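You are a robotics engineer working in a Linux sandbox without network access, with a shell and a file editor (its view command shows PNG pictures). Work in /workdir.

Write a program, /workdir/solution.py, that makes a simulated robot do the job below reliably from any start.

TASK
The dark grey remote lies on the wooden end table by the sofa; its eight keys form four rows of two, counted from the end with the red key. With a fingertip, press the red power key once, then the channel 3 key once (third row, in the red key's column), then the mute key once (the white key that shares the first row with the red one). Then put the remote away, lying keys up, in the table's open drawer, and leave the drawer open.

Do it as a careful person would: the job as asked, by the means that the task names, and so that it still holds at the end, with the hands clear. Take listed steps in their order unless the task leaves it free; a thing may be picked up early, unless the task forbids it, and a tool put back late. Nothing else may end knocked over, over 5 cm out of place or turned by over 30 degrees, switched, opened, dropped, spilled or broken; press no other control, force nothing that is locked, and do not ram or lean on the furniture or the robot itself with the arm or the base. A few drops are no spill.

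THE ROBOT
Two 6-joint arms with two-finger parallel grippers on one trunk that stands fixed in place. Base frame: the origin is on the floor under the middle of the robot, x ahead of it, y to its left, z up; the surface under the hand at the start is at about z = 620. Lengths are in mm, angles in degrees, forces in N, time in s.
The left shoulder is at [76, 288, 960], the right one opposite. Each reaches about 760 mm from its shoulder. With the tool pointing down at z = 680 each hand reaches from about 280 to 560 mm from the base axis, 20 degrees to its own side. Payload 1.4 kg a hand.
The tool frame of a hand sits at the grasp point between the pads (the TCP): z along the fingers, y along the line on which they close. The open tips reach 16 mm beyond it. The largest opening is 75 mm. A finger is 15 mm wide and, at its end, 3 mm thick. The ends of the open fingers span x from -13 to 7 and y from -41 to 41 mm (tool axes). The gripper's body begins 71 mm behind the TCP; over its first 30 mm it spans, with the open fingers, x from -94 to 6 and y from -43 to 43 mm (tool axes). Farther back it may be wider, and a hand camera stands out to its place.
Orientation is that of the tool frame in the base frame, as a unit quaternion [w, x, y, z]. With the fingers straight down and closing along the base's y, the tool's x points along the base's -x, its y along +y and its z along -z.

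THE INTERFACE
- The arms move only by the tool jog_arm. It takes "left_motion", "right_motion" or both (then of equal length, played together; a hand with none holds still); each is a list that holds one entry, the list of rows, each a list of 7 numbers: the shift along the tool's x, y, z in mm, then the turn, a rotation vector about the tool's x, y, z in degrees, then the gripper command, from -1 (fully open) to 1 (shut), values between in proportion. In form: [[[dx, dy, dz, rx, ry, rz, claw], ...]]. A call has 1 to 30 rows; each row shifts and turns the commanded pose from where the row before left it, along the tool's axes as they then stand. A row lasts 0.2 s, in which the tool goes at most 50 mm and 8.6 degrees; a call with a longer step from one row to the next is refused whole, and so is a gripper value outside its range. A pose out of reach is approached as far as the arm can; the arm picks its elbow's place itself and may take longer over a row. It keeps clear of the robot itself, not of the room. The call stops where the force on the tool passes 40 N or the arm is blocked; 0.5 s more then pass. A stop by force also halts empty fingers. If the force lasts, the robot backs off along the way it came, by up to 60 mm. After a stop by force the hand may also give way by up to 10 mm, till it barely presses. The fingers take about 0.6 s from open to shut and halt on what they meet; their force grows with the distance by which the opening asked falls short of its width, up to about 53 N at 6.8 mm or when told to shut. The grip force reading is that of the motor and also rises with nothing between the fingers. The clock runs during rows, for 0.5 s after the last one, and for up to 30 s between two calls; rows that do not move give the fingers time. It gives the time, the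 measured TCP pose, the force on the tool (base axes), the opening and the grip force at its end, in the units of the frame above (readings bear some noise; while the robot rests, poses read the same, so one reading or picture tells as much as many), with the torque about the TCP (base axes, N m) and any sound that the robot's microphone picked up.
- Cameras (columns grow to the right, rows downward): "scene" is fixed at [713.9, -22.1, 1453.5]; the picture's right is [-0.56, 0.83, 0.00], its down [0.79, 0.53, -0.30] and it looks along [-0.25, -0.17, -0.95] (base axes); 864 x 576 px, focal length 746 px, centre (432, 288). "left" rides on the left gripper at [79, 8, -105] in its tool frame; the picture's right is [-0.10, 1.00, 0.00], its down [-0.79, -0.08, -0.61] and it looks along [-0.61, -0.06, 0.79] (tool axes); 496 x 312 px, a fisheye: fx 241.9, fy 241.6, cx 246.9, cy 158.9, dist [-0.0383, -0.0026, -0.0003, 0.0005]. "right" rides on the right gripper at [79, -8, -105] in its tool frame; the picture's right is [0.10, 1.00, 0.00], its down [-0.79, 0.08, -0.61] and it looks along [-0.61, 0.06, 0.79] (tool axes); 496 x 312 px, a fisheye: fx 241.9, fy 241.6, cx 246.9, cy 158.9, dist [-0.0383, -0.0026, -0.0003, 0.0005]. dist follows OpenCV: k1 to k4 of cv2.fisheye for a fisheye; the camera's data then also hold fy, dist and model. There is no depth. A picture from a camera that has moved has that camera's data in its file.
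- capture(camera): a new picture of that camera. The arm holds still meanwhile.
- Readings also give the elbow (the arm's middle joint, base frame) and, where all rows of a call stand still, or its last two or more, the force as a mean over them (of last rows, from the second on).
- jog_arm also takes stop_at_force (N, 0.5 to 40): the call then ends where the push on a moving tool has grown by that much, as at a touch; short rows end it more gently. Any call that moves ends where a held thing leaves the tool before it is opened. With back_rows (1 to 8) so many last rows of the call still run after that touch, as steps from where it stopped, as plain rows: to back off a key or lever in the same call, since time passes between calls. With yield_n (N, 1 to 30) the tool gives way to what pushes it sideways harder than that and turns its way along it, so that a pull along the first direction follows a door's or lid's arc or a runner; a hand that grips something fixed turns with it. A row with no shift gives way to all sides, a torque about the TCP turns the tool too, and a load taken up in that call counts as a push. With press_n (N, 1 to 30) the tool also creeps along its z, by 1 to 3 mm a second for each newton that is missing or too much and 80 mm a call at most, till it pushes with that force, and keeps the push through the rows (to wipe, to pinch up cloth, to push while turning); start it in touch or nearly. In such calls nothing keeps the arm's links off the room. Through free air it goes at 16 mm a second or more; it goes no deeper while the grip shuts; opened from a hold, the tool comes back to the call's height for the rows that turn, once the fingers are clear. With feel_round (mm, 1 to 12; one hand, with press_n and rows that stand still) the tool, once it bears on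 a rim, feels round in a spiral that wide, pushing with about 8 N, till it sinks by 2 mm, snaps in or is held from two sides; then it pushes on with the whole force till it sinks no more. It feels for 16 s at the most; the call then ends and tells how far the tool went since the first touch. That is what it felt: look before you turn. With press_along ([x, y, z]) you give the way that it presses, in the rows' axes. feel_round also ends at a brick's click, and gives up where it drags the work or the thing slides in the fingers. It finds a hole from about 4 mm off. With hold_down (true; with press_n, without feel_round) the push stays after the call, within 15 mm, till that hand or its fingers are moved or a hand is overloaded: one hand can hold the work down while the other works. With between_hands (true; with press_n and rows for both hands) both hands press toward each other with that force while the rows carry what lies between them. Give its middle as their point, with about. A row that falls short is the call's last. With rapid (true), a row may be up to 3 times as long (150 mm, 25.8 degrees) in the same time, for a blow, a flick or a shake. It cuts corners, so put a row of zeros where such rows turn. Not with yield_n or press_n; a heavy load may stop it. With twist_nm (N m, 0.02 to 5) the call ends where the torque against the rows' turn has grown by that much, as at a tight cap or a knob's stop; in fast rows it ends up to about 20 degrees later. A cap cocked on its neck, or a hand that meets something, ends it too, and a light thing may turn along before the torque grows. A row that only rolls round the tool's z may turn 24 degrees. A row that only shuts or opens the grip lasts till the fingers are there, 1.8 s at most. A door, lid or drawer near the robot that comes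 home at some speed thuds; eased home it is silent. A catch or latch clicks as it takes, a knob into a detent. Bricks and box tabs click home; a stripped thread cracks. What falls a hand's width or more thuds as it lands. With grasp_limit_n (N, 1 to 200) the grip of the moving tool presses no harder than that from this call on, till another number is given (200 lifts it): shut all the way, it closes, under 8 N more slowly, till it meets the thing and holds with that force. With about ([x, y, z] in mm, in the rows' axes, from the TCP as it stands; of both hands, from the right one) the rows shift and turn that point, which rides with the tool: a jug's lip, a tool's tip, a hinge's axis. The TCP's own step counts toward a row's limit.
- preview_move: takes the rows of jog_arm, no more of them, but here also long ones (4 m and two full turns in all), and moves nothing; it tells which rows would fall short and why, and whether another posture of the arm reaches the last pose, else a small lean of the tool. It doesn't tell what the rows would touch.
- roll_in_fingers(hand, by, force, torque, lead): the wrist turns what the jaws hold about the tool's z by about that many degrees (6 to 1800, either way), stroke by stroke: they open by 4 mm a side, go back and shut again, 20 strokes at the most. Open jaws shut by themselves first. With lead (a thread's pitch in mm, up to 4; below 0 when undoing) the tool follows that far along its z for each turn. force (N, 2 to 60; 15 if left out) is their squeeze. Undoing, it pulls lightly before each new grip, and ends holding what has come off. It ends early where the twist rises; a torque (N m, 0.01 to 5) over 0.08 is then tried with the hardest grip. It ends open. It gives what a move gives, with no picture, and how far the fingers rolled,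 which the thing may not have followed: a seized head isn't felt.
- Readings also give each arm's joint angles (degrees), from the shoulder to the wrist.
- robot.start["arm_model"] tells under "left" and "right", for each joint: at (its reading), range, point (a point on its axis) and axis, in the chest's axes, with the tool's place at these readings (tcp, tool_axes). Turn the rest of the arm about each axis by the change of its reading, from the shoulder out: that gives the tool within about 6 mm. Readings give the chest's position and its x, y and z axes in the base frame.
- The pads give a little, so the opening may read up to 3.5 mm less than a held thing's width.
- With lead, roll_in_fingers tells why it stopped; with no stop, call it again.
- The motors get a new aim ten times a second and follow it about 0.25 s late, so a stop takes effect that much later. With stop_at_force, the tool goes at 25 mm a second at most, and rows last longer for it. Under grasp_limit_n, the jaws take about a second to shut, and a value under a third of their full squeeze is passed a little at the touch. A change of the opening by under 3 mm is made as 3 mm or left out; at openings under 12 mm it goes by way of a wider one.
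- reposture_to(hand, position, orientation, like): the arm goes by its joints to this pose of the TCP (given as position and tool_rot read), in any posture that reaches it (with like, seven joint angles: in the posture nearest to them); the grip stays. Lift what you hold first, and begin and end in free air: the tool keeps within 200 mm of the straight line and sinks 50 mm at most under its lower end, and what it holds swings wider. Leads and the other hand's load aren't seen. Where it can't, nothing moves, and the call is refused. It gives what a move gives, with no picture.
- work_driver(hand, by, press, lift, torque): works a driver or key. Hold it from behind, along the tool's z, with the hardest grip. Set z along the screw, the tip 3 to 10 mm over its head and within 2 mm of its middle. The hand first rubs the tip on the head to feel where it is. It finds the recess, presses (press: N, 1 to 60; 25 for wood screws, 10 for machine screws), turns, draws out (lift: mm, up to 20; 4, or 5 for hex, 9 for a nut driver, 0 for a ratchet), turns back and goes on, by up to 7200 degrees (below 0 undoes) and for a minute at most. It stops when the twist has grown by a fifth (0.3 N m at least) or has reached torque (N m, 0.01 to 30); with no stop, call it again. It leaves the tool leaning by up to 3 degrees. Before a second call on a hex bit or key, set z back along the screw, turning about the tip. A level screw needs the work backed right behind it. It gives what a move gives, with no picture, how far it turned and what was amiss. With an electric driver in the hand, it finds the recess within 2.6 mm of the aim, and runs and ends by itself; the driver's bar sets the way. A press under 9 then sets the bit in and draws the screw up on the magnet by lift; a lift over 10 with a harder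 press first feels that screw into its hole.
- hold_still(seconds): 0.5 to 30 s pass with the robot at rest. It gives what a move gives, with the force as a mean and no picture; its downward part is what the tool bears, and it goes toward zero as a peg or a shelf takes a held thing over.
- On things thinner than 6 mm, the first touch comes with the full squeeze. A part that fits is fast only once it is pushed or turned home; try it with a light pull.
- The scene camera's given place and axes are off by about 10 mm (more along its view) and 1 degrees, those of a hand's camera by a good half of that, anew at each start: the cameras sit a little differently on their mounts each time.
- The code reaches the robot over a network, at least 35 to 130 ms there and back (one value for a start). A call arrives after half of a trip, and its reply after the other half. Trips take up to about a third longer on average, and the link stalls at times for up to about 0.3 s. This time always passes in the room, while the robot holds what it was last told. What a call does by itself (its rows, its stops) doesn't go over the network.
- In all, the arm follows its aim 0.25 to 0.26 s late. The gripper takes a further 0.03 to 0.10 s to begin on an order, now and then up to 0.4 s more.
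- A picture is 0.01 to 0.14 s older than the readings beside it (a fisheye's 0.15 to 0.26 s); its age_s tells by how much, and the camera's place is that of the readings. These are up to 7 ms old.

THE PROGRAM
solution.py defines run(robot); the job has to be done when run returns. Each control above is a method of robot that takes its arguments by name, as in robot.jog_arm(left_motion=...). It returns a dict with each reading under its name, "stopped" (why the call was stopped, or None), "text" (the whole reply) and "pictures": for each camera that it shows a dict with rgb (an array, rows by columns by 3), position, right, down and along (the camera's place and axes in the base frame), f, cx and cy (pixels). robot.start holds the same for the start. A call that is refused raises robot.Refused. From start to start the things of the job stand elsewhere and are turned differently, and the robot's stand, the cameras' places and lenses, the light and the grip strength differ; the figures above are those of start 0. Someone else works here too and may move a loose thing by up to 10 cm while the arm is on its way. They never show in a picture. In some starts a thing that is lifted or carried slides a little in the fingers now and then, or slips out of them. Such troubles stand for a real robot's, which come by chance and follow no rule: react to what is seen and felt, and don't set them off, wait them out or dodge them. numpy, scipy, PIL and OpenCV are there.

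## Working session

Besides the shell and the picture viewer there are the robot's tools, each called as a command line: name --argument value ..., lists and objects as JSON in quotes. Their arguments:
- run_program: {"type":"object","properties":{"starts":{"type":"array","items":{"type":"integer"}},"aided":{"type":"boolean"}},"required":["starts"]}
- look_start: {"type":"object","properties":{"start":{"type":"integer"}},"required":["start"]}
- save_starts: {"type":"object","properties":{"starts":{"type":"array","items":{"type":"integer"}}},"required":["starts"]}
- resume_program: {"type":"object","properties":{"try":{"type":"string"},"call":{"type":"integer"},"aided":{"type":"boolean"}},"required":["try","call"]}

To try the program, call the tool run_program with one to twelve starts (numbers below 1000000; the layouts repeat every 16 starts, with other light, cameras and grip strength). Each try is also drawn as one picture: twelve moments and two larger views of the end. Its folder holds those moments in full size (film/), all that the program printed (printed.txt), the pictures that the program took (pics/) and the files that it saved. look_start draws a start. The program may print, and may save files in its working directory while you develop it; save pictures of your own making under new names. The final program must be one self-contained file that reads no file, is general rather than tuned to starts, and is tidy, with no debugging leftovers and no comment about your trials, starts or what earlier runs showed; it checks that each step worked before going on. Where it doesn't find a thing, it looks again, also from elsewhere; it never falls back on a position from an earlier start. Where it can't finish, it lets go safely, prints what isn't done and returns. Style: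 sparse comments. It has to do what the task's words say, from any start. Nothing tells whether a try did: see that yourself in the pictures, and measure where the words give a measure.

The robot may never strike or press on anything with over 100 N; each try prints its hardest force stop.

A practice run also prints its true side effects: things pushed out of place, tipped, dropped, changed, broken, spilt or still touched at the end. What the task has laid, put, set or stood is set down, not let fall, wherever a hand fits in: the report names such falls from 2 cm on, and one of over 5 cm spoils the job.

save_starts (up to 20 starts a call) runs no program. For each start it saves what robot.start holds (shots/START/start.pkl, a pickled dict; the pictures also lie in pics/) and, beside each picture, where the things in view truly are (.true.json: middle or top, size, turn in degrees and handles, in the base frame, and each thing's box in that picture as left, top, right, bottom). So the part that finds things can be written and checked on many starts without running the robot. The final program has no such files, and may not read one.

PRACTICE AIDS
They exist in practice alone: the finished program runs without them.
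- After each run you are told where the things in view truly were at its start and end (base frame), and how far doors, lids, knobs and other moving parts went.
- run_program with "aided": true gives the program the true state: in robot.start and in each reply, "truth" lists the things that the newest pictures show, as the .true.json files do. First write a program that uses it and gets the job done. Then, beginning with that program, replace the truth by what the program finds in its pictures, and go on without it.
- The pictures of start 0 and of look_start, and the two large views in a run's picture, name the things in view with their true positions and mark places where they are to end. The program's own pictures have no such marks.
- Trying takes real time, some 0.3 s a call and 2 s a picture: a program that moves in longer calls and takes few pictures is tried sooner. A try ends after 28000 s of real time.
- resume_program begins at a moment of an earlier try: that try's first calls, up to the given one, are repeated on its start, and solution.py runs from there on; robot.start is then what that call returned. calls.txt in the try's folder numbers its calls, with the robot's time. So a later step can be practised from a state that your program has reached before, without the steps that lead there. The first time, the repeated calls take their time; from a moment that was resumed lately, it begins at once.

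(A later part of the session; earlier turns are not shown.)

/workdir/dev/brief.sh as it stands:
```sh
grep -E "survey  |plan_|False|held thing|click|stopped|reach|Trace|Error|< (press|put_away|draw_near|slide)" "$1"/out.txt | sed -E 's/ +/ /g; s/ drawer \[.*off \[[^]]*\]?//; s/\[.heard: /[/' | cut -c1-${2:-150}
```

run_program --starts '[39,40,41,42,46,47]' --aided true

```text
start 39: the program ran to its end; ended at 154 s after 96 calls; force stops 0; side effects: none; picture: runs/011_start39/film.png
truly, at the start (base frame, mm): remote power key middle [637.0, -206.0, 641.0], slid to -0.0 (shut 0.0, open 2.0); remote channel three key middle [597.0, -151.0, 641.0], slid to -0.0 (shut 0.0, open 2.0); remote mute key middle [616.0, -221.0, 641.0], slid to -0.0 (shut 0.0, open 2.0); television remote middle [590.0, -163.0, 629.0], turned -144.0 degrees; inside of the end table drawer top [410.0, -134.0, 466.0], turned -135.0 degrees; paper tissue middle [544.0, -382.0, 736.0], turned -108.0 degrees; tissue box middle [544.0, -382.0, 655.0], turned -108.0 degrees; remote next key middle [556.0, -139.0, 641.0], slid to -0.0 (shut 0.0, open 2.0); remote back key middle [577.0, -123.0, 641.0], slid to -0.0 (shut 0.0, open 2.0); end table drawer middle [368.0, -92.0, 501.0], slid to 310.0 (shut 0.0, open 315.0); remote channel four key middle [576.0, -166.0, 641.0], slid to -0.0 (shut 0.0, open 2.0); remote channel two key middle [596.0, -194.0, 641.0], slid to -0.0 (shut 0.0, open 2.0); remote channel one key middle [617.0, -178.0, 641.0], slid to -0.0 (shut 0.0, open 2.0); rooted pothos cutting middle [756.0, -452.0, 727.0], turned 135.0 degrees; jet brooch middle [682.0, -428.0, 628.0], turned 165.0 degrees
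truly, at the end (base frame, mm): remote power key middle [418.0, -24.0, 487.0], slid to -0.0 (shut 0.0, open 2.0); remote channel three key middle [370.0, -73.0, 487.0], slid to -0.0 (shut 0.0, open 2.0); remote mute key middle [437.0, -42.0, 487.0], slid to -0.0 (shut 0.0, open 2.0); television remote middle [384.0, -77.0, 475.0], turned -45.0 degrees; inside of the end table drawer top [410.0, -134.0, 466.0], turned -135.0 degrees
truly, parts that move: remote power key slides from 0 (shut) to 2 (open) mm: -0 at the start, -0 to 2 on the way, -0 at the end; remote channel three key slides from 0 (shut) to 2 (open) mm: -0 at the start, -0 to 2 on the way, -0 at the end; remote mute key slides from 0 (shut) to 2 (open) mm: -0 at the start, -0 to 2 on the way, -0 at the end; remote next key slides from 0 (shut) to 2 (open) mm: -0 at the start, -0 to -0 on the way, -0 at the end; remote back key slides from 0 (shut) to 2 (open) mm: -0 at the start, -0 to -0 on the way, -0 at the end; end table drawer slides from 0 (shut) to 315 (open) mm: 310 at the start, 310 to 310 on the way, 310 at the end; remote channel four key slides from 0 (shut) to 2 (open) mm: -0 at the start, -0 to -0 on the way, -0 at the end; remote channel two key slides from 0 (shut) to 2 (open) mm: -0 at the start, -0 to -0 on the way, -0 at the end
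Done: press the power key
Done: press the channel 3 key
Done: press the mute key
Done: lay the remote keys up in the drawer

start 40: the program ran to its end; ended at 140 s after 93 calls; force stops 0; side effects: none; picture: runs/011_start40/film.png
truly, at the start (base frame, mm): remote power key middle [616.0, -76.0, 641.0], slid to -0.0 (shut 0.0, open 2.0); remote channel three key middle [563.0, -118.0, 641.0], slid to -0.0 (shut 0.0, open 2.0); remote mute key middle [632.0, -96.0, 641.0], slid to -0.0 (shut 0.0, open 2.0); television remote middle [576.0, -124.0, 629.0], turned -52.0 degrees; inside of the end table drawer top [410.0, -134.0, 466.0], turned -135.0 degrees; paper tissue middle [544.0, -382.0, 736.0], turned -108.0 degrees; tissue box middle [544.0, -382.0, 655.0], turned -108.0 degrees; remote next key middle [552.0, -159.0, 641.0], slid to -0.0 (shut 0.0, open 2.0); remote back key middle [536.0, -139.0, 641.0], slid to -0.0 (shut 0.0, open 2.0); remote channel four key middle [579.0, -138.0, 641.0], slid to -0.0 (shut 0.0, open 2.0); remote channel two key middle [606.0, -117.0, 641.0], slid to -0.0 (shut 0.0, open 2.0); remote channel one key middle [590.0, -97.0, 641.0], slid to -0.0 (shut 0.0, open 2.0); rooted pothos cutting middle [756.0, -452.0, 727.0], turned 135.0 degrees; end table drawer middle [368.0, -92.0, 501.0], slid to 310.0 (shut 0.0, open 315.0)
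truly, at the end (base frame, mm): remote power key middle [445.0, -39.0, 487.0], slid to -0.0 (shut 0.0, open 2.0); remote channel three key middle [378.0, -54.0, 487.0], slid to -0.0 (shut 0.0, open 2.0); remote mute key middle [450.0, -65.0, 487.0], slid to -0.0 (shut 0.0, open 2.0); television remote middle [387.0, -65.0, 475.0], turned -78.0 degrees; inside of the end table drawer top [410.0, -134.0, 466.0], turned -135.0 degrees
truly, parts that move: remote power key slides from 0 (shut) to 2 (open) mm: -0 at the start, -0 to 2 on the way, -0 at the end; remote channel three key slides from 0 (shut) to 2 (open) mm: -0 at the start, -0 to 2 on the way, -0 at the end; remote mute key slides from 0 (shut) to 2 (open) mm: -0 at the start, -0 to 2 on the way, -0 at the end; remote next key slides from 0 (shut) to 2 (open) mm: -0 at the start, -0 to -0 on the way, -0 at the end; remote back key slides from 0 (shut) to 2 (open) mm: -0 at the start, -0 to -0 on the way, -0 at the end; remote channel four key slides from 0 (shut) to 2 (open) mm: -0 at the start, -0 to -0 on the way, -0 at the end; remote channel two key slides from 0 (shut) to 2 (open) mm: -0 at the start, -0 to -0 on the way, -0 at the end; remote channel one key slides from 0 (shut) to 2 (open) mm: -0 at the start, -0 to -0 on the way, -0 at the end
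Done: press the power key
Done: press the channel 3 key
Done: press the mute key
Done: lay the remote keys up in the drawer

start 41: the program ran to its end; ended at 104 s after 70 calls; force stops 0; side effects: none; picture: runs/011_start41/film.png
truly, at the start (base frame, mm): remote power key middle [284.0, 282.0, 641.0], slid to -0.0 (shut 0.0, open 2.0); remote channel three key middle [350.0, 299.0, 641.0], slid to -0.0 (shut 0.0, open 2.0); remote mute key middle [278.0, 307.0, 641.0], slid to -0.0 (shut 0.0, open 2.0); television remote middle [341.0, 310.0, 629.0], turned 105.0 degrees; inside of the end table drawer top [505.0, 85.0, 466.0], turned 0.0 degrees; rooted pothos cutting middle [485.0, 554.0, 727.0], turned -90.0 degrees; remote next key middle [376.0, 333.0, 641.0], slid to -0.0 (shut 0.0, open 2.0); remote channel four key middle [344.0, 324.0, 641.0], slid to -0.0 (shut 0.0, open 2.0); remote channel two key middle [311.0, 316.0, 641.0], slid to -0.0 (shut 0.0, open 2.0); remote back key middle [383.0, 308.0, 641.0], slid to -0.0 (shut 0.0, open 2.0); remote channel one key middle [317.0, 290.0, 641.0], slid to -0.0 (shut 0.0, open 2.0); cutting jar middle [485.0, 555.0, 673.0], turned -90.0 degrees; paper tissue middle [585.0, 355.0, 736.0], turned 27.0 degrees; jet brooch middle [520.0, 485.0, 628.0], turned -60.0 degrees; tissue box middle [585.0, 355.0, 655.0], turned 27.0 degrees; sofa table lamp middle [610.0, 715.0, 968.0], turned 0.0 degrees
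truly, at the end (base frame, mm): remote power key middle [436.0, 27.0, 487.0], slid to -0.0 (shut 0.0, open 2.0); remote channel three key middle [486.0, -19.0, 487.0], slid to -0.0 (shut 0.0, open 2.0); remote mute key middle [453.0, 46.0, 487.0], slid to -0.0 (shut 0.0, open 2.0); television remote middle [490.0, -5.0, 475.0], turned 48.0 degrees; inside of the end table drawer top [505.0, 85.0, 466.0], turned 0.0 degrees
truly, parts that move: remote power key slides from 0 (shut) to 2 (open) mm: -0 at the start, -0 to 1.9 on the way, -0 at the end; remote channel three key slides from 0 (shut) to 2 (open) mm: -0 at the start, -0 to 2 on the way, -0 at the end; remote mute key slides from 0 (shut) to 2 (open) mm: -0 at the start, -0 to 2 on the way, -0 at the end; remote next key slides from 0 (shut) to 2 (open) mm: -0 at the start, -0 to -0 on the way, -0 at the end; remote channel four key slides from 0 (shut) to 2 (open) mm: -0 at the start, -0 to -0 on the way, -0 at the end; remote channel two key slides from 0 (shut) to 2 (open) mm: -0 at the start, -0 to -0 on the way, -0 at the end; remote back key slides from 0 (shut) to 2 (open) mm: -0 at the start, -0 to -0 on the way, -0 at the end; remote channel one key slides from 0 (shut) to 2 (open) mm: -0 at the start, -0 to -0 on the way, -0 at the end
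Done: press the power key
Done: press the channel 3 key
Done: press the mute key
Done: lay the remote keys up in the drawer

start 42: the program ran to its end; ended at 108 s after 67 calls; force stops 0; side effects: none; picture: runs/011_start42/film.png
truly, at the start (base frame, mm): remote power key middle [332.0, 244.0, 641.0], slid to -0.0 (shut 0.0, open 2.0); remote channel three key middle [362.0, 305.0, 641.0], slid to -0.0 (shut 0.0, open 2.0); remote mute key middle [309.0, 255.0, 641.0], slid to -0.0 (shut 0.0, open 2.0); television remote middle [348.0, 305.0, 629.0], turned 154.0 degrees; inside of the end table drawer top [505.0, 85.0, 466.0], turned 0.0 degrees; remote channel four key middle [339.0, 316.0, 641.0], slid to -0.0 (shut 0.0, open 2.0); remote channel two key middle [324.0, 286.0, 641.0], slid to -0.0 (shut 0.0, open 2.0); remote next key middle [354.0, 347.0, 641.0], slid to -0.0 (shut 0.0, open 2.0); remote channel one key middle [347.0, 274.0, 641.0], slid to -0.0 (shut 0.0, open 2.0); remote back key middle [377.0, 335.0, 641.0], slid to -0.0 (shut 0.0, open 2.0); rooted pothos cutting middle [485.0, 554.0, 727.0], turned -90.0 degrees; paper tissue middle [585.0, 355.0, 736.0], turned 27.0 degrees; cutting jar middle [485.0, 555.0, 673.0], turned -90.0 degrees; end table drawer middle [505.0, 25.0, 501.0], slid to 310.0 (shut 0.0, open 315.0); jet brooch middle [520.0, 485.0, 628.0], turned -60.0 degrees; tissue box middle [585.0, 355.0, 655.0], turned 27.0 degrees
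truly, at the end (base frame, mm): remote power key middle [451.0, 40.0, 487.0], slid to -0.0 (shut 0.0, open 2.0); remote channel three key middle [508.0, 4.0, 487.0], slid to -0.0 (shut 0.0, open 2.0); remote mute key middle [464.0, 62.0, 487.0], slid to -0.0 (shut 0.0, open 2.0); television remote middle [510.0, 18.0, 475.0], turned 58.0 degrees; inside of the end table drawer top [505.0, 85.0, 466.0], turned 0.0 degrees
truly, parts that move: remote power key slides from 0 (shut) to 2 (open) mm: -0 at the start, -0 to 2 on the way, -0 at the end; remote channel three key slides from 0 (shut) to 2 (open) mm: -0 at the start, -0 to 2 on the way, -0 at the end; remote mute key slides from 0 (shut) to 2 (open) mm: -0 at the start, -0 to 2 on the way, -0 at the end; remote channel four key slides from 0 (shut) to 2 (open) mm: -0 at the start, -0 to -0 on the way, -0 at the end; remote channel two key slides from 0 (shut) to 2 (open) mm: -0 at the start, -0 to -0 on the way, -0 at the end; remote next key slides from 0 (shut) to 2 (open) mm: -0 at the start, -0 to -0 on the way, -0 at the end; remote channel one key slides from 0 (shut) to 2 (open) mm: -0 at the start, -0 to -0 on the way, -0 at the end; remote back key slides from 0 (shut) to 2 (open) mm: -0 at the start, -0 to -0 on the way, -0 at the end
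Done: press the power key
Done: press the channel 3 key
Done: press the mute key
Done: lay the remote keys up in the drawer

start 46: the program ran to its end; ended at 122 s after 78 calls; force stops 0; side effects: none; picture: runs/011_start46/film.png
truly, at the start (base frame, mm): remote power key middle [334.0, 200.0, 641.0], slid to -0.0 (shut 0.0, open 2.0); remote channel three key middle [360.0, 262.0, 641.0], slid to -0.0 (shut 0.0, open 2.0); remote mute key middle [310.0, 210.0, 641.0], slid to -0.0 (shut 0.0, open 2.0); television remote middle [346.0, 262.0, 629.0], turned 157.0 degrees; inside of the end table drawer top [505.0, 85.0, 466.0], turned 0.0 degrees; rooted pothos cutting middle [485.0, 554.0, 727.0], turned -90.0 degrees; remote next key middle [350.0, 304.0, 641.0], slid to -0.0 (shut 0.0, open 2.0); remote back key middle [373.0, 294.0, 641.0], slid to -0.0 (shut 0.0, open 2.0); remote channel four key middle [336.0, 273.0, 641.0], slid to -0.0 (shut 0.0, open 2.0); remote channel two key middle [323.0, 241.0, 641.0], slid to -0.0 (shut 0.0, open 2.0); remote channel one key middle [347.0, 231.0, 641.0], slid to -0.0 (shut 0.0, open 2.0); cutting jar middle [485.0, 555.0, 673.0], turned -90.0 degrees; paper tissue middle [585.0, 355.0, 736.0], turned 27.0 degrees; jet brooch middle [520.0, 485.0, 628.0], turned -60.0 degrees; tissue box middle [585.0, 355.0, 655.0], turned 27.0 degrees; sofa table lamp middle [610.0, 715.0, 968.0], turned 0.0 degrees
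truly, at the end (base frame, mm): remote power key middle [459.0, 42.0, 487.0], slid to -0.0 (shut 0.0, open 2.0); remote channel three key middle [516.0, 5.0, 487.0], slid to -0.0 (shut 0.0, open 2.0); remote mute key middle [473.0, 64.0, 487.0], slid to -0.0 (shut 0.0, open 2.0); television remote middle [518.0, 19.0, 475.0], turned 57.0 degrees; inside of the end table drawer top [505.0, 85.0, 466.0], turned 0.0 degrees
truly, parts that move: remote power key slides from 0 (shut) to 2 (open) mm: -0 at the start, -0 to 2 on the way, -0 at the end; remote channel three key slides from 0 (shut) to 2 (open) mm: -0 at the start, -0 to 2 on the way, -0 at the end; remote mute key slides from 0 (shut) to 2 (open) mm: -0 at the start, -0 to 2 on the way, -0 at the end; remote next key slides from 0 (shut) to 2 (open) mm: -0 at the start, -0 to -0 on the way, -0 at the end; remote back key slides from 0 (shut) to 2 (open) mm: -0 at the start, -0 to -0 on the way, -0 at the end; remote channel four key slides from 0 (shut) to 2 (open) mm: -0 at the start, -0 to -0 on the way, -0 at the end; remote channel two key slides from 0 (shut) to 2 (open) mm: -0 at the start, -0 to -0 on the way, -0 at the end; remote channel one key slides from 0 (shut) to 2 (open) mm: -0 at the start, -0 to -0 on the way, -0 at the end
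Done: press the power key
Done: press the channel 3 key
Done: press the mute key
Done: lay the remote keys up in the drawer

start 47: the program ran to its end; ended at 108 s after 72 calls; force stops 0; side effects: none; picture: runs/011_start47/film.png
truly, at the start (base frame, mm): remote power key middle [500.0, 237.0, 641.0], slid to -0.0 (shut 0.0, open 2.0); remote channel three key middle [433.0, 246.0, 641.0], slid to -0.0 (shut 0.0, open 2.0); remote mute key middle [497.0, 211.0, 641.0], slid to -0.0 (shut 0.0, open 2.0); television remote middle [437.0, 232.0, 629.0], turned -97.0 degrees; inside of the end table drawer top [555.0, 135.0, 466.0], turned 0.0 degrees; remote back key middle [399.0, 250.0, 641.0], slid to -0.0 (shut 0.0, open 2.0); remote next key middle [396.0, 224.0, 641.0], slid to -0.0 (shut 0.0, open 2.0); remote channel four key middle [430.0, 220.0, 641.0], slid to -0.0 (shut 0.0, open 2.0); remote channel one key middle [466.0, 241.0, 641.0], slid to -0.0 (shut 0.0, open 2.0); remote channel two key middle [463.0, 216.0, 641.0], slid to -0.0 (shut 0.0, open 2.0); paper tissue middle [635.0, 405.0, 736.0], turned 27.0 degrees; rooted pothos cutting middle [535.0, 604.0, 727.0], turned -90.0 degrees; tissue box middle [635.0, 405.0, 655.0], turned 27.0 degrees; cutting jar middle [535.0, 605.0, 673.0], turned -90.0 degrees; jet brooch middle [570.0, 534.0, 628.0], turned -60.0 degrees
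truly, at the end (base frame, mm): remote power key middle [586.0, 25.0, 487.0], slid to -0.0 (shut 0.0, open 2.0); remote channel three key middle [536.0, 72.0, 487.0], slid to -0.0 (shut 0.0, open 2.0); remote mute key middle [568.0, 6.0, 487.0], slid to -0.0 (shut 0.0, open 2.0); television remote middle [532.0, 58.0, 475.0], turned -133.0 degrees; inside of the end table drawer top [555.0, 135.0, 466.0], turned 0.0 degrees
truly, parts that move: remote power key slides from 0 (shut) to 2 (open) mm: -0 at the start, -0 to 2 on the way, -0 at the end; remote channel three key slides from 0 (shut) to 2 (open) mm: -0 at the start, -0 to 2 on the way, -0 at the end; remote mute key slides from 0 (shut) to 2 (open) mm: -0 at the start, -0 to 2 on the way, -0 at the end; remote back key slides from 0 (shut) to 2 (open) mm: -0 at the start, -0 to -0 on the way, -0 at the end; remote next key slides from 0 (shut) to 2 (open) mm: -0 at the start, -0 to -0 on the way, -0 at the end; remote channel four key slides from 0 (shut) to 2 (open) mm: -0 at the start, -0 to -0 on the way, -0 at the end; remote channel one key slides from 0 (shut) to 2 (open) mm: -0 at the start, -0 to -0 on the way, -0 at the end; remote channel two key slides from 0 (shut) to 2 (open) mm: -0 at the start, -0 to -0 on the way, -0 at the end
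Done: press the power key
Done: press the channel 3 key
Done: press the mute key
Done: lay the remote keys up in the drawer
```

```bash
cd /workdir/runs; for d in 011_*; do echo "== $d"; sh ../dev/brief.sh $d 170; done
```

```text
== 011_start39
 9.2 < survey [ 587.8 -161.7 620. ] h-144 s0.0 true [590.0, -163.0, 629.0] -144.0 t0
 9.2 plan_slide left 59.8 w75 at [ 1.7 -75.6] pitch -41 lean 8 to [ 564.2 -129.3 620. ] h-129 s0.0
 9.2 plan_slide right 7.6 w75 at [ 1. -39.4] pitch -28 lean 4 to [ 446.8 -239.9 620. ] h-54 s0.0
 9.2 > reach_down right 75
 34.3 < reach_down True 
 46.1 < slide_nearer True 
 53.7 < survey [ 446.8 -232.2 620. ] h-55 s0.0 true [448.0, -235.0, 629.0] -54.0 t0
 72.4 jog right 11 [488.9, -182.9, 656.3] [-3.5, -1.9, 10.4] 0.0 [click']
 73.5 < press True 
 82.1 jog right 10 [431.3, -223.6, 656.3] [-1.1, -0.4, 9.5] 0.0 [click']
 83.2 < press True 
 95.8 jog right 10 [502.7, -204.2, 656.0] [-4.9, -0.4, 10.9] 0.0 [click']
 96.9 < press True 
 107.2 < survey [ 447.2 -230.7 620. ] h-56 s0.0 true [448.0, -233.0, 629.0] -56.0 t0
 107.2 plan_grip left inf 
 107.2 plan_grip right 2.2 at -3 pitch -14 lean 0
 107.2 > reach_down right 75
 122.1 < reach_down True 
 125.5 plan_carry 0.9 h30 n10 spot [-15. -15. 466.] h-180 s0.0 abs [374.6 -78.6 466. ] drawer [353.4 -78.6 0. ] h-225 s0.0
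 144.9 < put_away True 
== 011_start40
 9.6 < survey [ 586.7 -109.3 620. ] h-52 s0.0 true [576.0, -124.0, 629.0] -52.0 t0
 9.6 plan_slide left inf 
 9.6 plan_slide right 4.6 w75 at [ 0. -37.6] pitch -21 lean 0 to [ 459.9 -206.8 620. ] h-52 s0.0
 9.6 > reach_down right 75
 31.0 < reach_down True 
 40.4 < slide_nearer True 
 47.9 < survey [ 463.1 -210.1 620. ] h-52 s0.0 true [453.0, -227.0, 629.0] -51.0 t0
 67.5 jog right 10 [493.2, -165.1, 656.5] [-1.4, -0.9, 10.7] 0.0 [click']
 68.4 < press True 
 74.6 jog right 9 [440.4, -210.8, 656.7] [-1.9, 0.6, 8.9] 0.0 [click']
 75.6 < press True 
 83.9 jog right 11 [509.4, -188.0, 656.7] [-2.8, -1.7, 9.7] 0.0 [click']
 85.0 < press True 
 95.2 < survey [ 463.5 -209.9 620. ] h-53 s0.0 true [453.0, -227.0, 629.0] -52.0 t0
 95.2 plan_grip left inf 
 95.2 plan_grip right 3.5 at -23 pitch -14 lean 0
 95.2 > reach_down right 75
 109.7 < reach_down True 
 112.9 plan_carry 1.1 h30 n10 spot [ 0. -15. 466.] h-210 s0.0 abs [366.8 -66.8 466. ] drawer [356. -77.3 0. ] h-226 s0.0
 131.4 < put_away True 
== 011_start41
 9.8 < survey [341.5 289.1 620. ] h-254 s0.0 true [341.0, 310.0, 629.0] 105.0 t0
 32.0 jog left 10 [282.3, 278.2, 655.4] [-0.5, 0.4, 5.3] 0.0 [click']
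 32.9 < press True 
 39.7 jog left 10 [351.8, 294.0, 654.5] [0.8, -0.4, 8.4] 0.0 [click']
 40.6 < press True 
 46.8 jog left 9 [276.8, 302.4, 655.3] [-0.4, 0.5, 5.8] 0.0 [click']
 47.8 < press True 
 55.2 < survey [341.5 289.2 620. ] h-254 s0.0 true [341.0, 310.0, 629.0] 105.0 t0
 55.2 plan_grip left 9.8 at -14 pitch -28 lean -0
 55.2 plan_grip right inf 
 55.2 > reach_down left 75
 70.5 < reach_down True 
 74.0 plan_carry 7.8 h30 n19 spot [ 0. -30. 466.] h-225 s0.0 abs [479.5 1.6 466. ] drawer [509.5 2.3 0. ] h-88 s0.0
 95.1 < put_away True 
== 011_start42
 9.4 < survey [354.2 303.6 620. ] h-206 s0.0 true [348.0, 305.0, 629.0] 154.0 t0
 30.2 jog left 10 [331.4, 240.9, 655.7] [-0.9, 1.6, 6.6] 0.0 [click']
 31.2 < press True 
 38.0 jog left 10 [362.0, 303.1, 655.4] [-0.2, 0.1, 8.3] 0.0 [click']
 39.0 < press True 
 45.4 jog left 9 [307.1, 251.8, 656.0] [-0.7, 1.1, 7.5] 0.0 [click']
 46.4 < press True 
 54.1 < survey [354.2 303.6 620. ] h-206 s0.0 true [348.0, 305.0, 629.0] 153.0 t0
 54.1 plan_grip left 7.1 at 6 pitch -28 lean -0
 54.1 plan_grip right 21.4 at 48 pitch -35 lean -0
 54.1 > reach_down left 75
 73.9 < reach_down True 
 77.6 plan_carry 5.8 h30 n18 spot [-15. 0. 466.] h-210 s0.0 abs [505.8 20.7 466. ] drawer [506. 5.7 0. ] h-89 s0.0
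 98.6 < put_away True 
== 011_start46
 9.7 < survey [339.1 287.2 620. ] h-203 s0.0 true [346.0, 262.0, 629.0] 157.0 t0
 33.2 jog left 10 [338.6, 197.0, 654.9] [-1.7, 0.0, 6.4] 0.0 [click']
 34.2 < press True 
 43.1 jog left 10 [365.3, 262.7, 654.5] [-0.4, -0.3, 7.6] 0.0 [click']
 44.1 < press True 
 52.5 jog left 3 [310.3, 210.6, 654.8] [-2.2, -0.2, 9.2] 0.0 [click']
 53.6 < press True 
 61.2 < survey [339.1 287.2 620. ] h-203 s0.0 true [346.0, 262.0, 629.0] 157.0 t0
 61.2 plan_grip left 6.2 at 6 pitch -28 lean -0
 61.2 plan_grip right 10.5 at 28 pitch -35 lean -0
 61.2 > reach_down left 75
 76.1 < look False #14 [345.1 264.5 620. ] h-203 s0.0 tip [-2.5 4.9 84.7] zax [ -0.6 -26.4] trail [ 1.3 -2.9 4.3] w74.9 true [346.0, 262.0, 629.0] 157.0 t0
 86.3 < reach_down True 
 90.1 plan_carry 4.6 h30 n18 spot [-15. 0. 466.] h-210 s0.0 abs [499.3 28. 466. ] drawer [499. 13. 0.] h-91 s0.0
 113.3 < put_away True 
== 011_start47
 9.8 < survey [445.3 246.5 620. ] h-97 s0.0 true [437.0, 232.0, 629.0] -97.0 t0
 35.6 jog left 10 [501.5, 229.4, 655.9] [0.6, -0.1, 7.3] 0.0 [click']
 36.5 < press True 
 45.0 jog left 10 [434.5, 236.2, 656.2] [0.7, 1.1, 7.2] 0.0 [click']
 45.9 < press True 
 52.7 jog left 10 [500.3, 200.6, 655.9] [3.0, -0.8, 7.3] 0.0 [click']
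 53.9 < press True 
 62.2 < survey [445.3 246.4 620. ] h-97 s0.0 true [437.0, 232.0, 629.0] -97.0 t0
 62.2 plan_grip left 8.8 at -6 pitch -28 lean 0
 62.2 plan_grip right inf 
 62.2 > reach_down left 75
 77.5 < look False #18 [438. 229.3 620.9] h-99 s2.0 tip [-1.4 -3.7 5.6] zax [-0.4 26.2] trail [-2.9 1.3 2.5] w74.5 true [437.0, 232.0, 629.0] -97.0 t0
 77.5 < reach_down True 
 79.5 < look False #19 [438.8 229.8 621. ] h-99 s2.1 tip [-1.4 -3.7 5.6] zax [-0.4 26.2] trail [-2.2 1.8 2.6] w55.4 true [437.0, 233.0, 629.0] -97.0 t0
 81.4 < look False #20 [433.8 231.1 646. ] h-99 s1.0 tip [-1.4 -3.7 5.6] zax [-0.4 26.2] trail [-6.7 3. -7.2] w55.4 true [432.0, 234.0, 653.0] -97.0 t1
 81.4 plan_carry 7.8 h30 n11 spot [ -0. -30. 466.] h-45 s0.0 abs [524.9 57.4 466. ] drawer [554.9 57.4 0. ] h-90 s0.0
 99.4 < put_away True 
```

```bash
cd /workdir/runs; ls 010_start18; cat 010_start18/printed.txt | head -20; grep -n -B3 -A8 "held thing" 010_start18/out.txt | cut -c1-260; grep -n -A2 "held thing" 008_start25/out.txt 008_start31/out.txt 007_start2/out.txt 007_start5/out.txt 009_start2/out.txt | cut -c1-300
```

```text
calls.txt
film
film.png
jogs.pkl
log.pkl
out.txt
pics
printed.txt
solution.py
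Done: press the power key
Done: press the channel 3 key
Done: press the mute key
Done: lay the remote keys up in the drawer
71- 124.9   < pick_up True 
72- 124.9   > carry
73- 124.9    plan_carry 0.9 h30 n15 spot [  0.   0. 466.] h-15 s0.0 abs [355.5  37.9 466. ] drawer [355.5  37.9   0. ] h-180 s0.0
74: 128.0    jog left 15 [486.7, 106.7, 674.1] [-0.3, 0.7, 0.1] 0.0 stopped in row 8 (left hand): the held thing left the tool; the commanded pose is now the measured one ['stopped in row 8 (left hand): the held thing left the tool; the commanded pose is now t
75- 128.0   < carry False 
76- 131.1   < look True #29 [496.5 152.6 615.2] h-194 s3.8 tip [ 6.  42.3 81.2] zax [-3.4  1. ] trail [-2.1  0.8 -7.2] w75.0 true [501.0, 152.0, 629.0] 167.0 t0
77- 132.1   jog left 1 [484.8, 107.6, 712.0] [2.9, -1.7, -2.9] 75.0  
78- 132.1  < put_away False 
79- 132.1  > survey
80- 143.4  < survey  [501.4 132.3 620. ] h-193 s0.0 drawer [359.2  19.4   0. ] h-180 s0.0 off [-2.9 19.9 -3.8 17.7 -3.6 16.4 -3.6 19.3 -4.9 20.3] true [501.0, 152.0, 629.0] 167.0 t0
81- 143.4  > put_away
82- 143.4   > pick_up
008_start25/out.txt:148: 178.3    jog left 18 [395.9, 209.3, 678.9] [0.3, -0.5, 0.2] 0.0 stopped in row 7 (left hand): the held thing left the tool; the commanded pose is now the measured one ['heard: click, click', 'stopped in row 7 (left hand): the held thing left the tool; the commanded pose is n
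008_start25/out.txt-149- 178.3   < carry False 
008_start25/out.txt-150- 180.7   jog left 1 [393.1, 209.4, 680.1] [-0.5, 0.7, -0.9] 74.9  
--
008_start31/out.txt:56:  88.3    jog left 23 [471.7, 201.6, 674.7] [-5.6, 0.4, 1.5] 0.0 stopped in row 14 (left hand): the held thing left the tool; the commanded pose is now the measured one ['heard: click', 'stopped in row 14 (left hand): the held thing left the tool; the commanded pose is now the
008_start31/out.txt-57-  88.3   < carry False 
008_start31/out.txt-58-  90.8   jog left 1 [469.8, 202.4, 679.1] [6.6, -0.9, -5.1] 75.0  
--
007_start2/out.txt:84: 128.5    jog left 16 [543.5, 133.9, 681.0] [-0.6, -1.0, -1.3] 0.0 stopped in row 6 (left hand): the held thing left the tool; the commanded pose is now the measured one ['heard: click, click, click, click', 'stopped in row 6 (left hand): the held thing left the tool; the comma
007_start2/out.txt-85- 128.5   < carry False 
007_start2/out.txt-86- 131.0   jog left 1 [543.4, 134.2, 681.2] [3.2, -1.2, -1.9] 74.9  
--
007_start5/out.txt:53:  77.2    jog left 16 [388.9, 448.2, 670.9] [-0.9, -0.2, -0.3] 0.0 stopped in row 4 (left hand): the held thing left the tool; the commanded pose is now the measured one ['heard: click, click', 'stopped in row 4 (left hand): the held thing left the tool; the commanded pose is n
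007_start5/out.txt-54-  77.2   < carry False 
007_start5/out.txt-55-  79.8   jog left 1 [387.8, 447.2, 681.1] [2.6, 0.8, -2.6] 75.0  
```

run_program --starts '[5,25,31]' --aided true

```text
start 5: the program ran to its end; ended at 107 s after 72 calls; force stops 0; side effects: none; picture: runs/012_start5/film.png
truly, at the start (base frame, mm): remote power key middle [324.0, 455.0, 641.0], slid to -0.0 (shut 0.0, open 2.0); remote channel three key middle [386.0, 483.0, 641.0], slid to -0.0 (shut 0.0, open 2.0); remote mute key middle [313.0, 479.0, 641.0], slid to -0.0 (shut 0.0, open 2.0); television remote middle [375.0, 492.0, 629.0], turned 114.0 degrees; inside of the end table drawer top [417.0, 269.0, 466.0], turned -45.0 degrees; remote channel one key middle [355.0, 469.0, 641.0], slid to -0.0 (shut 0.0, open 2.0); remote channel two key middle [344.0, 493.0, 641.0], slid to -0.0 (shut 0.0, open 2.0); remote channel four key middle [375.0, 506.0, 641.0], slid to -0.0 (shut 0.0, open 2.0); remote back key middle [417.0, 497.0, 641.0], slid to -0.0 (shut 0.0, open 2.0); remote next key middle [406.0, 520.0, 641.0], slid to -0.0 (shut 0.0, open 2.0); end table drawer middle [375.0, 226.0, 501.0], slid to 310.0 (shut 0.0, open 315.0); paper tissue middle [665.0, 403.0, 736.0], turned -18.0 degrees
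truly, at the end (base frame, mm): remote power key middle [311.0, 234.0, 487.0], slid to -0.0 (shut 0.0, open 2.0); remote channel three key middle [376.0, 213.0, 487.0], slid to -0.0 (shut 0.0, open 2.0); remote mute key middle [319.0, 259.0, 487.0], slid to -0.0 (shut 0.0, open 2.0); television remote middle [374.0, 228.0, 475.0], turned 72.0 degrees; inside of the end table drawer top [417.0, 269.0, 466.0], turned -45.0 degrees
truly, parts that move: remote power key slides from 0 (shut) to 2 (open) mm: -0 at the start, -0 to 2 on the way, -0 at the end; remote channel three key slides from 0 (shut) to 2 (open) mm: -0 at the start, -0 to 2 on the way, -0 at the end; remote mute key slides from 0 (shut) to 2 (open) mm: -0 at the start, -0 to 2 on the way, -0 at the end; remote channel one key slides from 0 (shut) to 2 (open) mm: -0 at the start, -0 to -0 on the way, -0 at the end; remote channel two key slides from 0 (shut) to 2 (open) mm: -0 at the start, -0 to -0 on the way, -0 at the end; remote channel four key slides from 0 (shut) to 2 (open) mm: -0 at the start, -0 to -0 on the way, -0 at the end; remote back key slides from 0 (shut) to 2 (open) mm: -0 at the start, -0 to -0 on the way, -0 at the end; remote next key slides from 0 (shut) to 2 (open) mm: -0 at the start, -0 to -0 on the way, -0 at the end
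Done: press the power key
Done: press the channel 3 key
Done: press the mute key
Done: lay the remote keys up in the drawer

start 25: the program ran to its end; ended at 110 s after 74 calls; force stops 0; side effects: none; picture: runs/012_start25/film.png
truly, at the start (base frame, mm): remote power key middle [284.0, 282.0, 641.0], slid to -0.0 (shut 0.0, open 2.0); remote channel three key middle [350.0, 299.0, 641.0], slid to -0.0 (shut 0.0, open 2.0); remote mute key middle [278.0, 307.0, 641.0], slid to -0.0 (shut 0.0, open 2.0); television remote middle [341.0, 310.0, 629.0], turned 105.0 degrees; inside of the end table drawer top [505.0, 85.0, 466.0], turned 0.0 degrees; remote channel four key middle [344.0, 324.0, 641.0], slid to -0.0 (shut 0.0, open 2.0); remote channel two key middle [311.0, 315.0, 641.0], slid to -0.0 (shut 0.0, open 2.0); remote next key middle [376.0, 333.0, 641.0], slid to -0.0 (shut 0.0, open 2.0); remote channel one key middle [317.0, 290.0, 641.0], slid to -0.0 (shut 0.0, open 2.0); remote back key middle [383.0, 307.0, 641.0], slid to -0.0 (shut 0.0, open 2.0); rooted pothos cutting middle [485.0, 554.0, 727.0], turned -90.0 degrees; paper tissue middle [585.0, 355.0, 736.0], turned 27.0 degrees; cutting jar middle [485.0, 555.0, 673.0], turned -90.0 degrees; tissue box middle [585.0, 355.0, 655.0], turned 27.0 degrees; jet brooch middle [520.0, 484.0, 628.0], turned -60.0 degrees
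truly, at the end (base frame, mm): remote power key middle [425.0, 36.0, 487.0], slid to -0.0 (shut 0.0, open 2.0); remote channel three key middle [474.0, -10.0, 487.0], slid to -0.0 (shut 0.0, open 2.0); remote mute key middle [442.0, 55.0, 487.0], slid to -0.0 (shut 0.0, open 2.0); television remote middle [479.0, 4.0, 475.0], turned 47.0 degrees; inside of the end table drawer top [505.0, 85.0, 466.0], turned 0.0 degrees
truly, parts that move: remote power key slides from 0 (shut) to 2 (open) mm: -0 at the start, -0 to 2 on the way, -0 at the end; remote channel three key slides from 0 (shut) to 2 (open) mm: -0 at the start, -0 to 2 on the way, -0 at the end; remote mute key slides from 0 (shut) to 2 (open) mm: -0 at the start, -0 to 2 on the way, -0 at the end; remote channel four key slides from 0 (shut) to 2 (open) mm: -0 at the start, -0 to -0 on the way, -0 at the end; remote channel two key slides from 0 (shut) to 2 (open) mm: -0 at the start, -0 to -0 on the way, -0 at the end; remote next key slides from 0 (shut) to 2 (open) mm: -0 at the start, -0 to -0 on the way, -0 at the end; remote channel one key slides from 0 (shut) to 2 (open) mm: -0 at the start, -0 to -0 on the way, -0 at the end; remote back key slides from 0 (shut) to 2 (open) mm: -0 at the start, -0 to -0 on the way, -0 at the end
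Done: press the power key
Done: press the channel 3 key
Done: press the mute key
Done: lay the remote keys up in the drawer

start 31: the program ran to its end; ended at 116 s after 73 calls; force stops 0; side effects: none; picture: runs/012_start31/film.png
truly, at the start (base frame, mm): remote power key middle [500.0, 237.0, 641.0], slid to -0.0 (shut 0.0, open 2.0); remote channel three key middle [433.0, 246.0, 641.0], slid to -0.0 (shut 0.0, open 2.0); remote mute key middle [497.0, 212.0, 641.0], slid to -0.0 (shut 0.0, open 2.0); television remote middle [437.0, 232.0, 629.0], turned -97.0 degrees; inside of the end table drawer top [555.0, 135.0, 466.0], turned 0.0 degrees; remote back key middle [399.0, 250.0, 641.0], slid to -0.0 (shut 0.0, open 2.0); remote next key middle [396.0, 224.0, 641.0], slid to -0.0 (shut 0.0, open 2.0); remote channel four key middle [429.0, 220.0, 641.0], slid to -0.0 (shut 0.0, open 2.0); remote channel one key middle [466.0, 241.0, 641.0], slid to -0.0 (shut 0.0, open 2.0); rooted pothos cutting middle [535.0, 604.0, 727.0], turned -90.0 degrees; remote channel two key middle [463.0, 216.0, 641.0], slid to -0.0 (shut 0.0, open 2.0); paper tissue middle [635.0, 405.0, 736.0], turned 27.0 degrees; cutting jar middle [535.0, 605.0, 673.0], turned -90.0 degrees; jet brooch middle [570.0, 535.0, 628.0], turned -60.0 degrees; tissue box middle [635.0, 405.0, 655.0], turned 27.0 degrees
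truly, at the end (base frame, mm): remote power key middle [587.0, 116.0, 487.0], slid to -0.0 (shut 0.0, open 2.0); remote channel three key middle [519.0, 115.0, 487.0], slid to -0.0 (shut 0.0, open 2.0); remote mute key middle [588.0, 90.0, 487.0], slid to -0.0 (shut 0.0, open 2.0); television remote middle [526.0, 102.0, 475.0], turned -89.0 degrees; inside of the end table drawer top [555.0, 135.0, 466.0], turned 0.0 degrees
truly, parts that move: remote power key slides from 0 (shut) to 2 (open) mm: -0 at the start, -0 to 2 on the way, -0 at the end; remote channel three key slides from 0 (shut) to 2 (open) mm: -0 at the start, -0 to 2 on the way, -0 at the end; remote mute key slides from 0 (shut) to 2 (open) mm: -0 at the start, -0 to 2 on the way, -0 at the end; remote back key slides from 0 (shut) to 2 (open) mm: -0 at the start, -0 to -0 on the way, -0 at the end; remote next key slides from 0 (shut) to 2 (open) mm: -0 at the start, -0 to -0 on the way, -0 at the end; remote channel four key slides from 0 (shut) to 2 (open) mm: -0 at the start, -0 to -0 on the way, -0 at the end; remote channel one key slides from 0 (shut) to 2 (open) mm: -0 at the start, -0 to -0 on the way, -0 at the end; remote channel two key slides from 0 (shut) to 2 (open) mm: -0 at the start, -0 to -0 on the way, -0 at the end
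Done: press the power key
Done: press the channel 3 key
Done: press the mute key
Done: lay the remote keys up in the drawer
```

```bash
cd /workdir/runs; for d in 012_*; do echo "== $d"; sh ../dev/brief.sh $d 170; done
```

```text
== 012_start25
 9.9 < survey [334.4 306.7 620. ] h-255 s0.0 true [341.0, 310.0, 629.0] 105.0 t0
 30.7 jog left 10 [284.2, 275.2, 655.5] [-0.8, -0.7, 6.9] 0.0 [click']
 31.7 < press True 
 38.2 jog left 10 [351.9, 295.7, 654.6] [-0.3, 0.2, 7.0] 0.0 [click']
 39.2 < press True 
 51.7 jog left 11 [276.9, 303.7, 655.2] [-1.7, -0.3, 10.8] 0.0 [click']
 52.6 < press True 
 59.9 < survey [334.3 306.7 620. ] h-255 s0.0 true [341.0, 310.0, 629.0] 105.0 t0
 59.9 plan_grip left 9.0 at -14 pitch -28 lean -0
 59.9 plan_grip right inf 
 59.9 > reach_down left 75
 76.8 < reach_down True 
 80.4 plan_carry 6.8 h30 n18 spot [ -0. -30. 466.] h-225 s0.0 abs [475.6 4. 466. ] drawer [505.6 4.5 0. ] h-89 s0.0
 100.9 < put_away True 
== 012_start31
 9.9 < survey [435.5 239.4 620. ] h-97 s0.0 true [437.0, 232.0, 629.0] -97.0 t0
 35.0 jog left 10 [504.5, 230.8, 655.8] [1.9, -1.7, 7.4] 0.0 [click']
 36.0 < press True 
 44.8 jog left 10 [432.3, 237.3, 655.8] [-3.3, 1.2, 8.5] 0.0 [click']
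 45.8 < press True 
 53.0 jog left 10 [499.3, 200.8, 655.8] [-0.4, 1.1, 8.2] 0.0 [click']
 54.0 < press True 
 62.5 < survey [435.6 239.5 620. ] h-97 s0.0 true [437.0, 232.0, 629.0] -97.0 t0
 62.5 plan_grip left 8.8 at -43 pitch -14 lean 0
 62.5 plan_grip right inf 
 62.5 > reach_down left 75
 78.5 < look False #16 [436.3 227.7 620.2] h-99 s1.3 tip [ -0.7 -43.3 4.8] zax [ 0.1 13.8] trail [-1.3 -0.1 3.4] w75.0 true [437.0, 232.0, 629.0] -97.0 t0
 78.5 < reach_down True 
 82.4 plan_carry 5.5 h30 n9 spot [-45. -45. 466.] h0 s0.0 abs [510.5 99.8 466. ] drawer [555.5 54.8 0. ] h-90 s0.0
 85.1 < look False #19 [511.6 98.7 655.9] h-90 s0.6 tip [ -0.4 -49. 8.9] zax [ 0.4 12.1] trail [-4.7 0.2 0.4] w55.5 true [506.0, 106.0, 666.0] -89.0 t3
 87.0 < look False #20 [509.7 100.7 649.3] h-90 s0.3 tip [ -0.4 -49. 8.9] zax [ 0.4 12.1] trail [-5.4 1. -0.1] w55.5 true [504.0, 107.0, 660.0] -88.0 t3
 89.7 < look False #21 [509.1 99.8 551.7] h-90 s0.3 tip [ -0.4 -49. 8.9] zax [ 0.4 12.1] trail [-6.6 1. 0.7] w55.5 true [504.0, 107.0, 562.0] -88.0 t3
 92.2 < look False #22 [511.1 98.8 490.9] h-90 s0.1 tip [ -0.4 -49. 8.9] zax [ 0.4 12.1] trail [-6. -0.1 0.6] w55.5 true [506.0, 106.0, 501.0] -88.0 t3
 104.0 < look False #23 [531.5 92.5 463.8] h-90 s2.8 tip [ -9.6 -66.6 38.6] zax [-0.4 9.8] trail [-5.2 2.6 -4.1] w75.0 true [526.0, 102.0, 475.0] -89.0 t0
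 106.8 < set_down False 
 106.8 < put_away False 
 115.3 < survey [521.7 112.7 466. ] h-88 s0.0 true [526.0, 102.0, 475.0] -89.0 t0
 115.3 < put_away True 
== 012_start5
 10.1 < survey [377.3 488.2 620. ] h-246 s0.0 true [375.0, 492.0, 629.0] 114.0 t0
 32.7 jog left 10 [321.5, 469.1, 656.2] [-1.0, -0.7, 7.0] 0.0 [click']
 33.8 < press True 
 41.0 jog left 10 [387.1, 498.3, 655.8] [-1.3, 0.9, 6.8] 0.0 [click']
 42.1 < press True 
 49.1 jog left 9 [310.7, 494.1, 656.6] [-0.9, -0.9, 6.8] 0.0 [click']
 50.1 < press True 
 57.6 < survey [377.3 488.2 620. ] h-246 s0.0 true [375.0, 492.0, 629.0] 114.0 t0
 57.6 plan_grip left 1.3 at 1 pitch -7 lean -0
 57.6 plan_grip right inf 
 57.6 > reach_down left 75
 73.5 < reach_down True 
 77.2 plan_carry 1.3 h30 n16 spot [ 0. 0. 466.] h-150 s0.0 abs [362.4 224.8 466. ] drawer [362.4 224.8 0. ] h-136 s0.0
 98.9 < put_away True 
```

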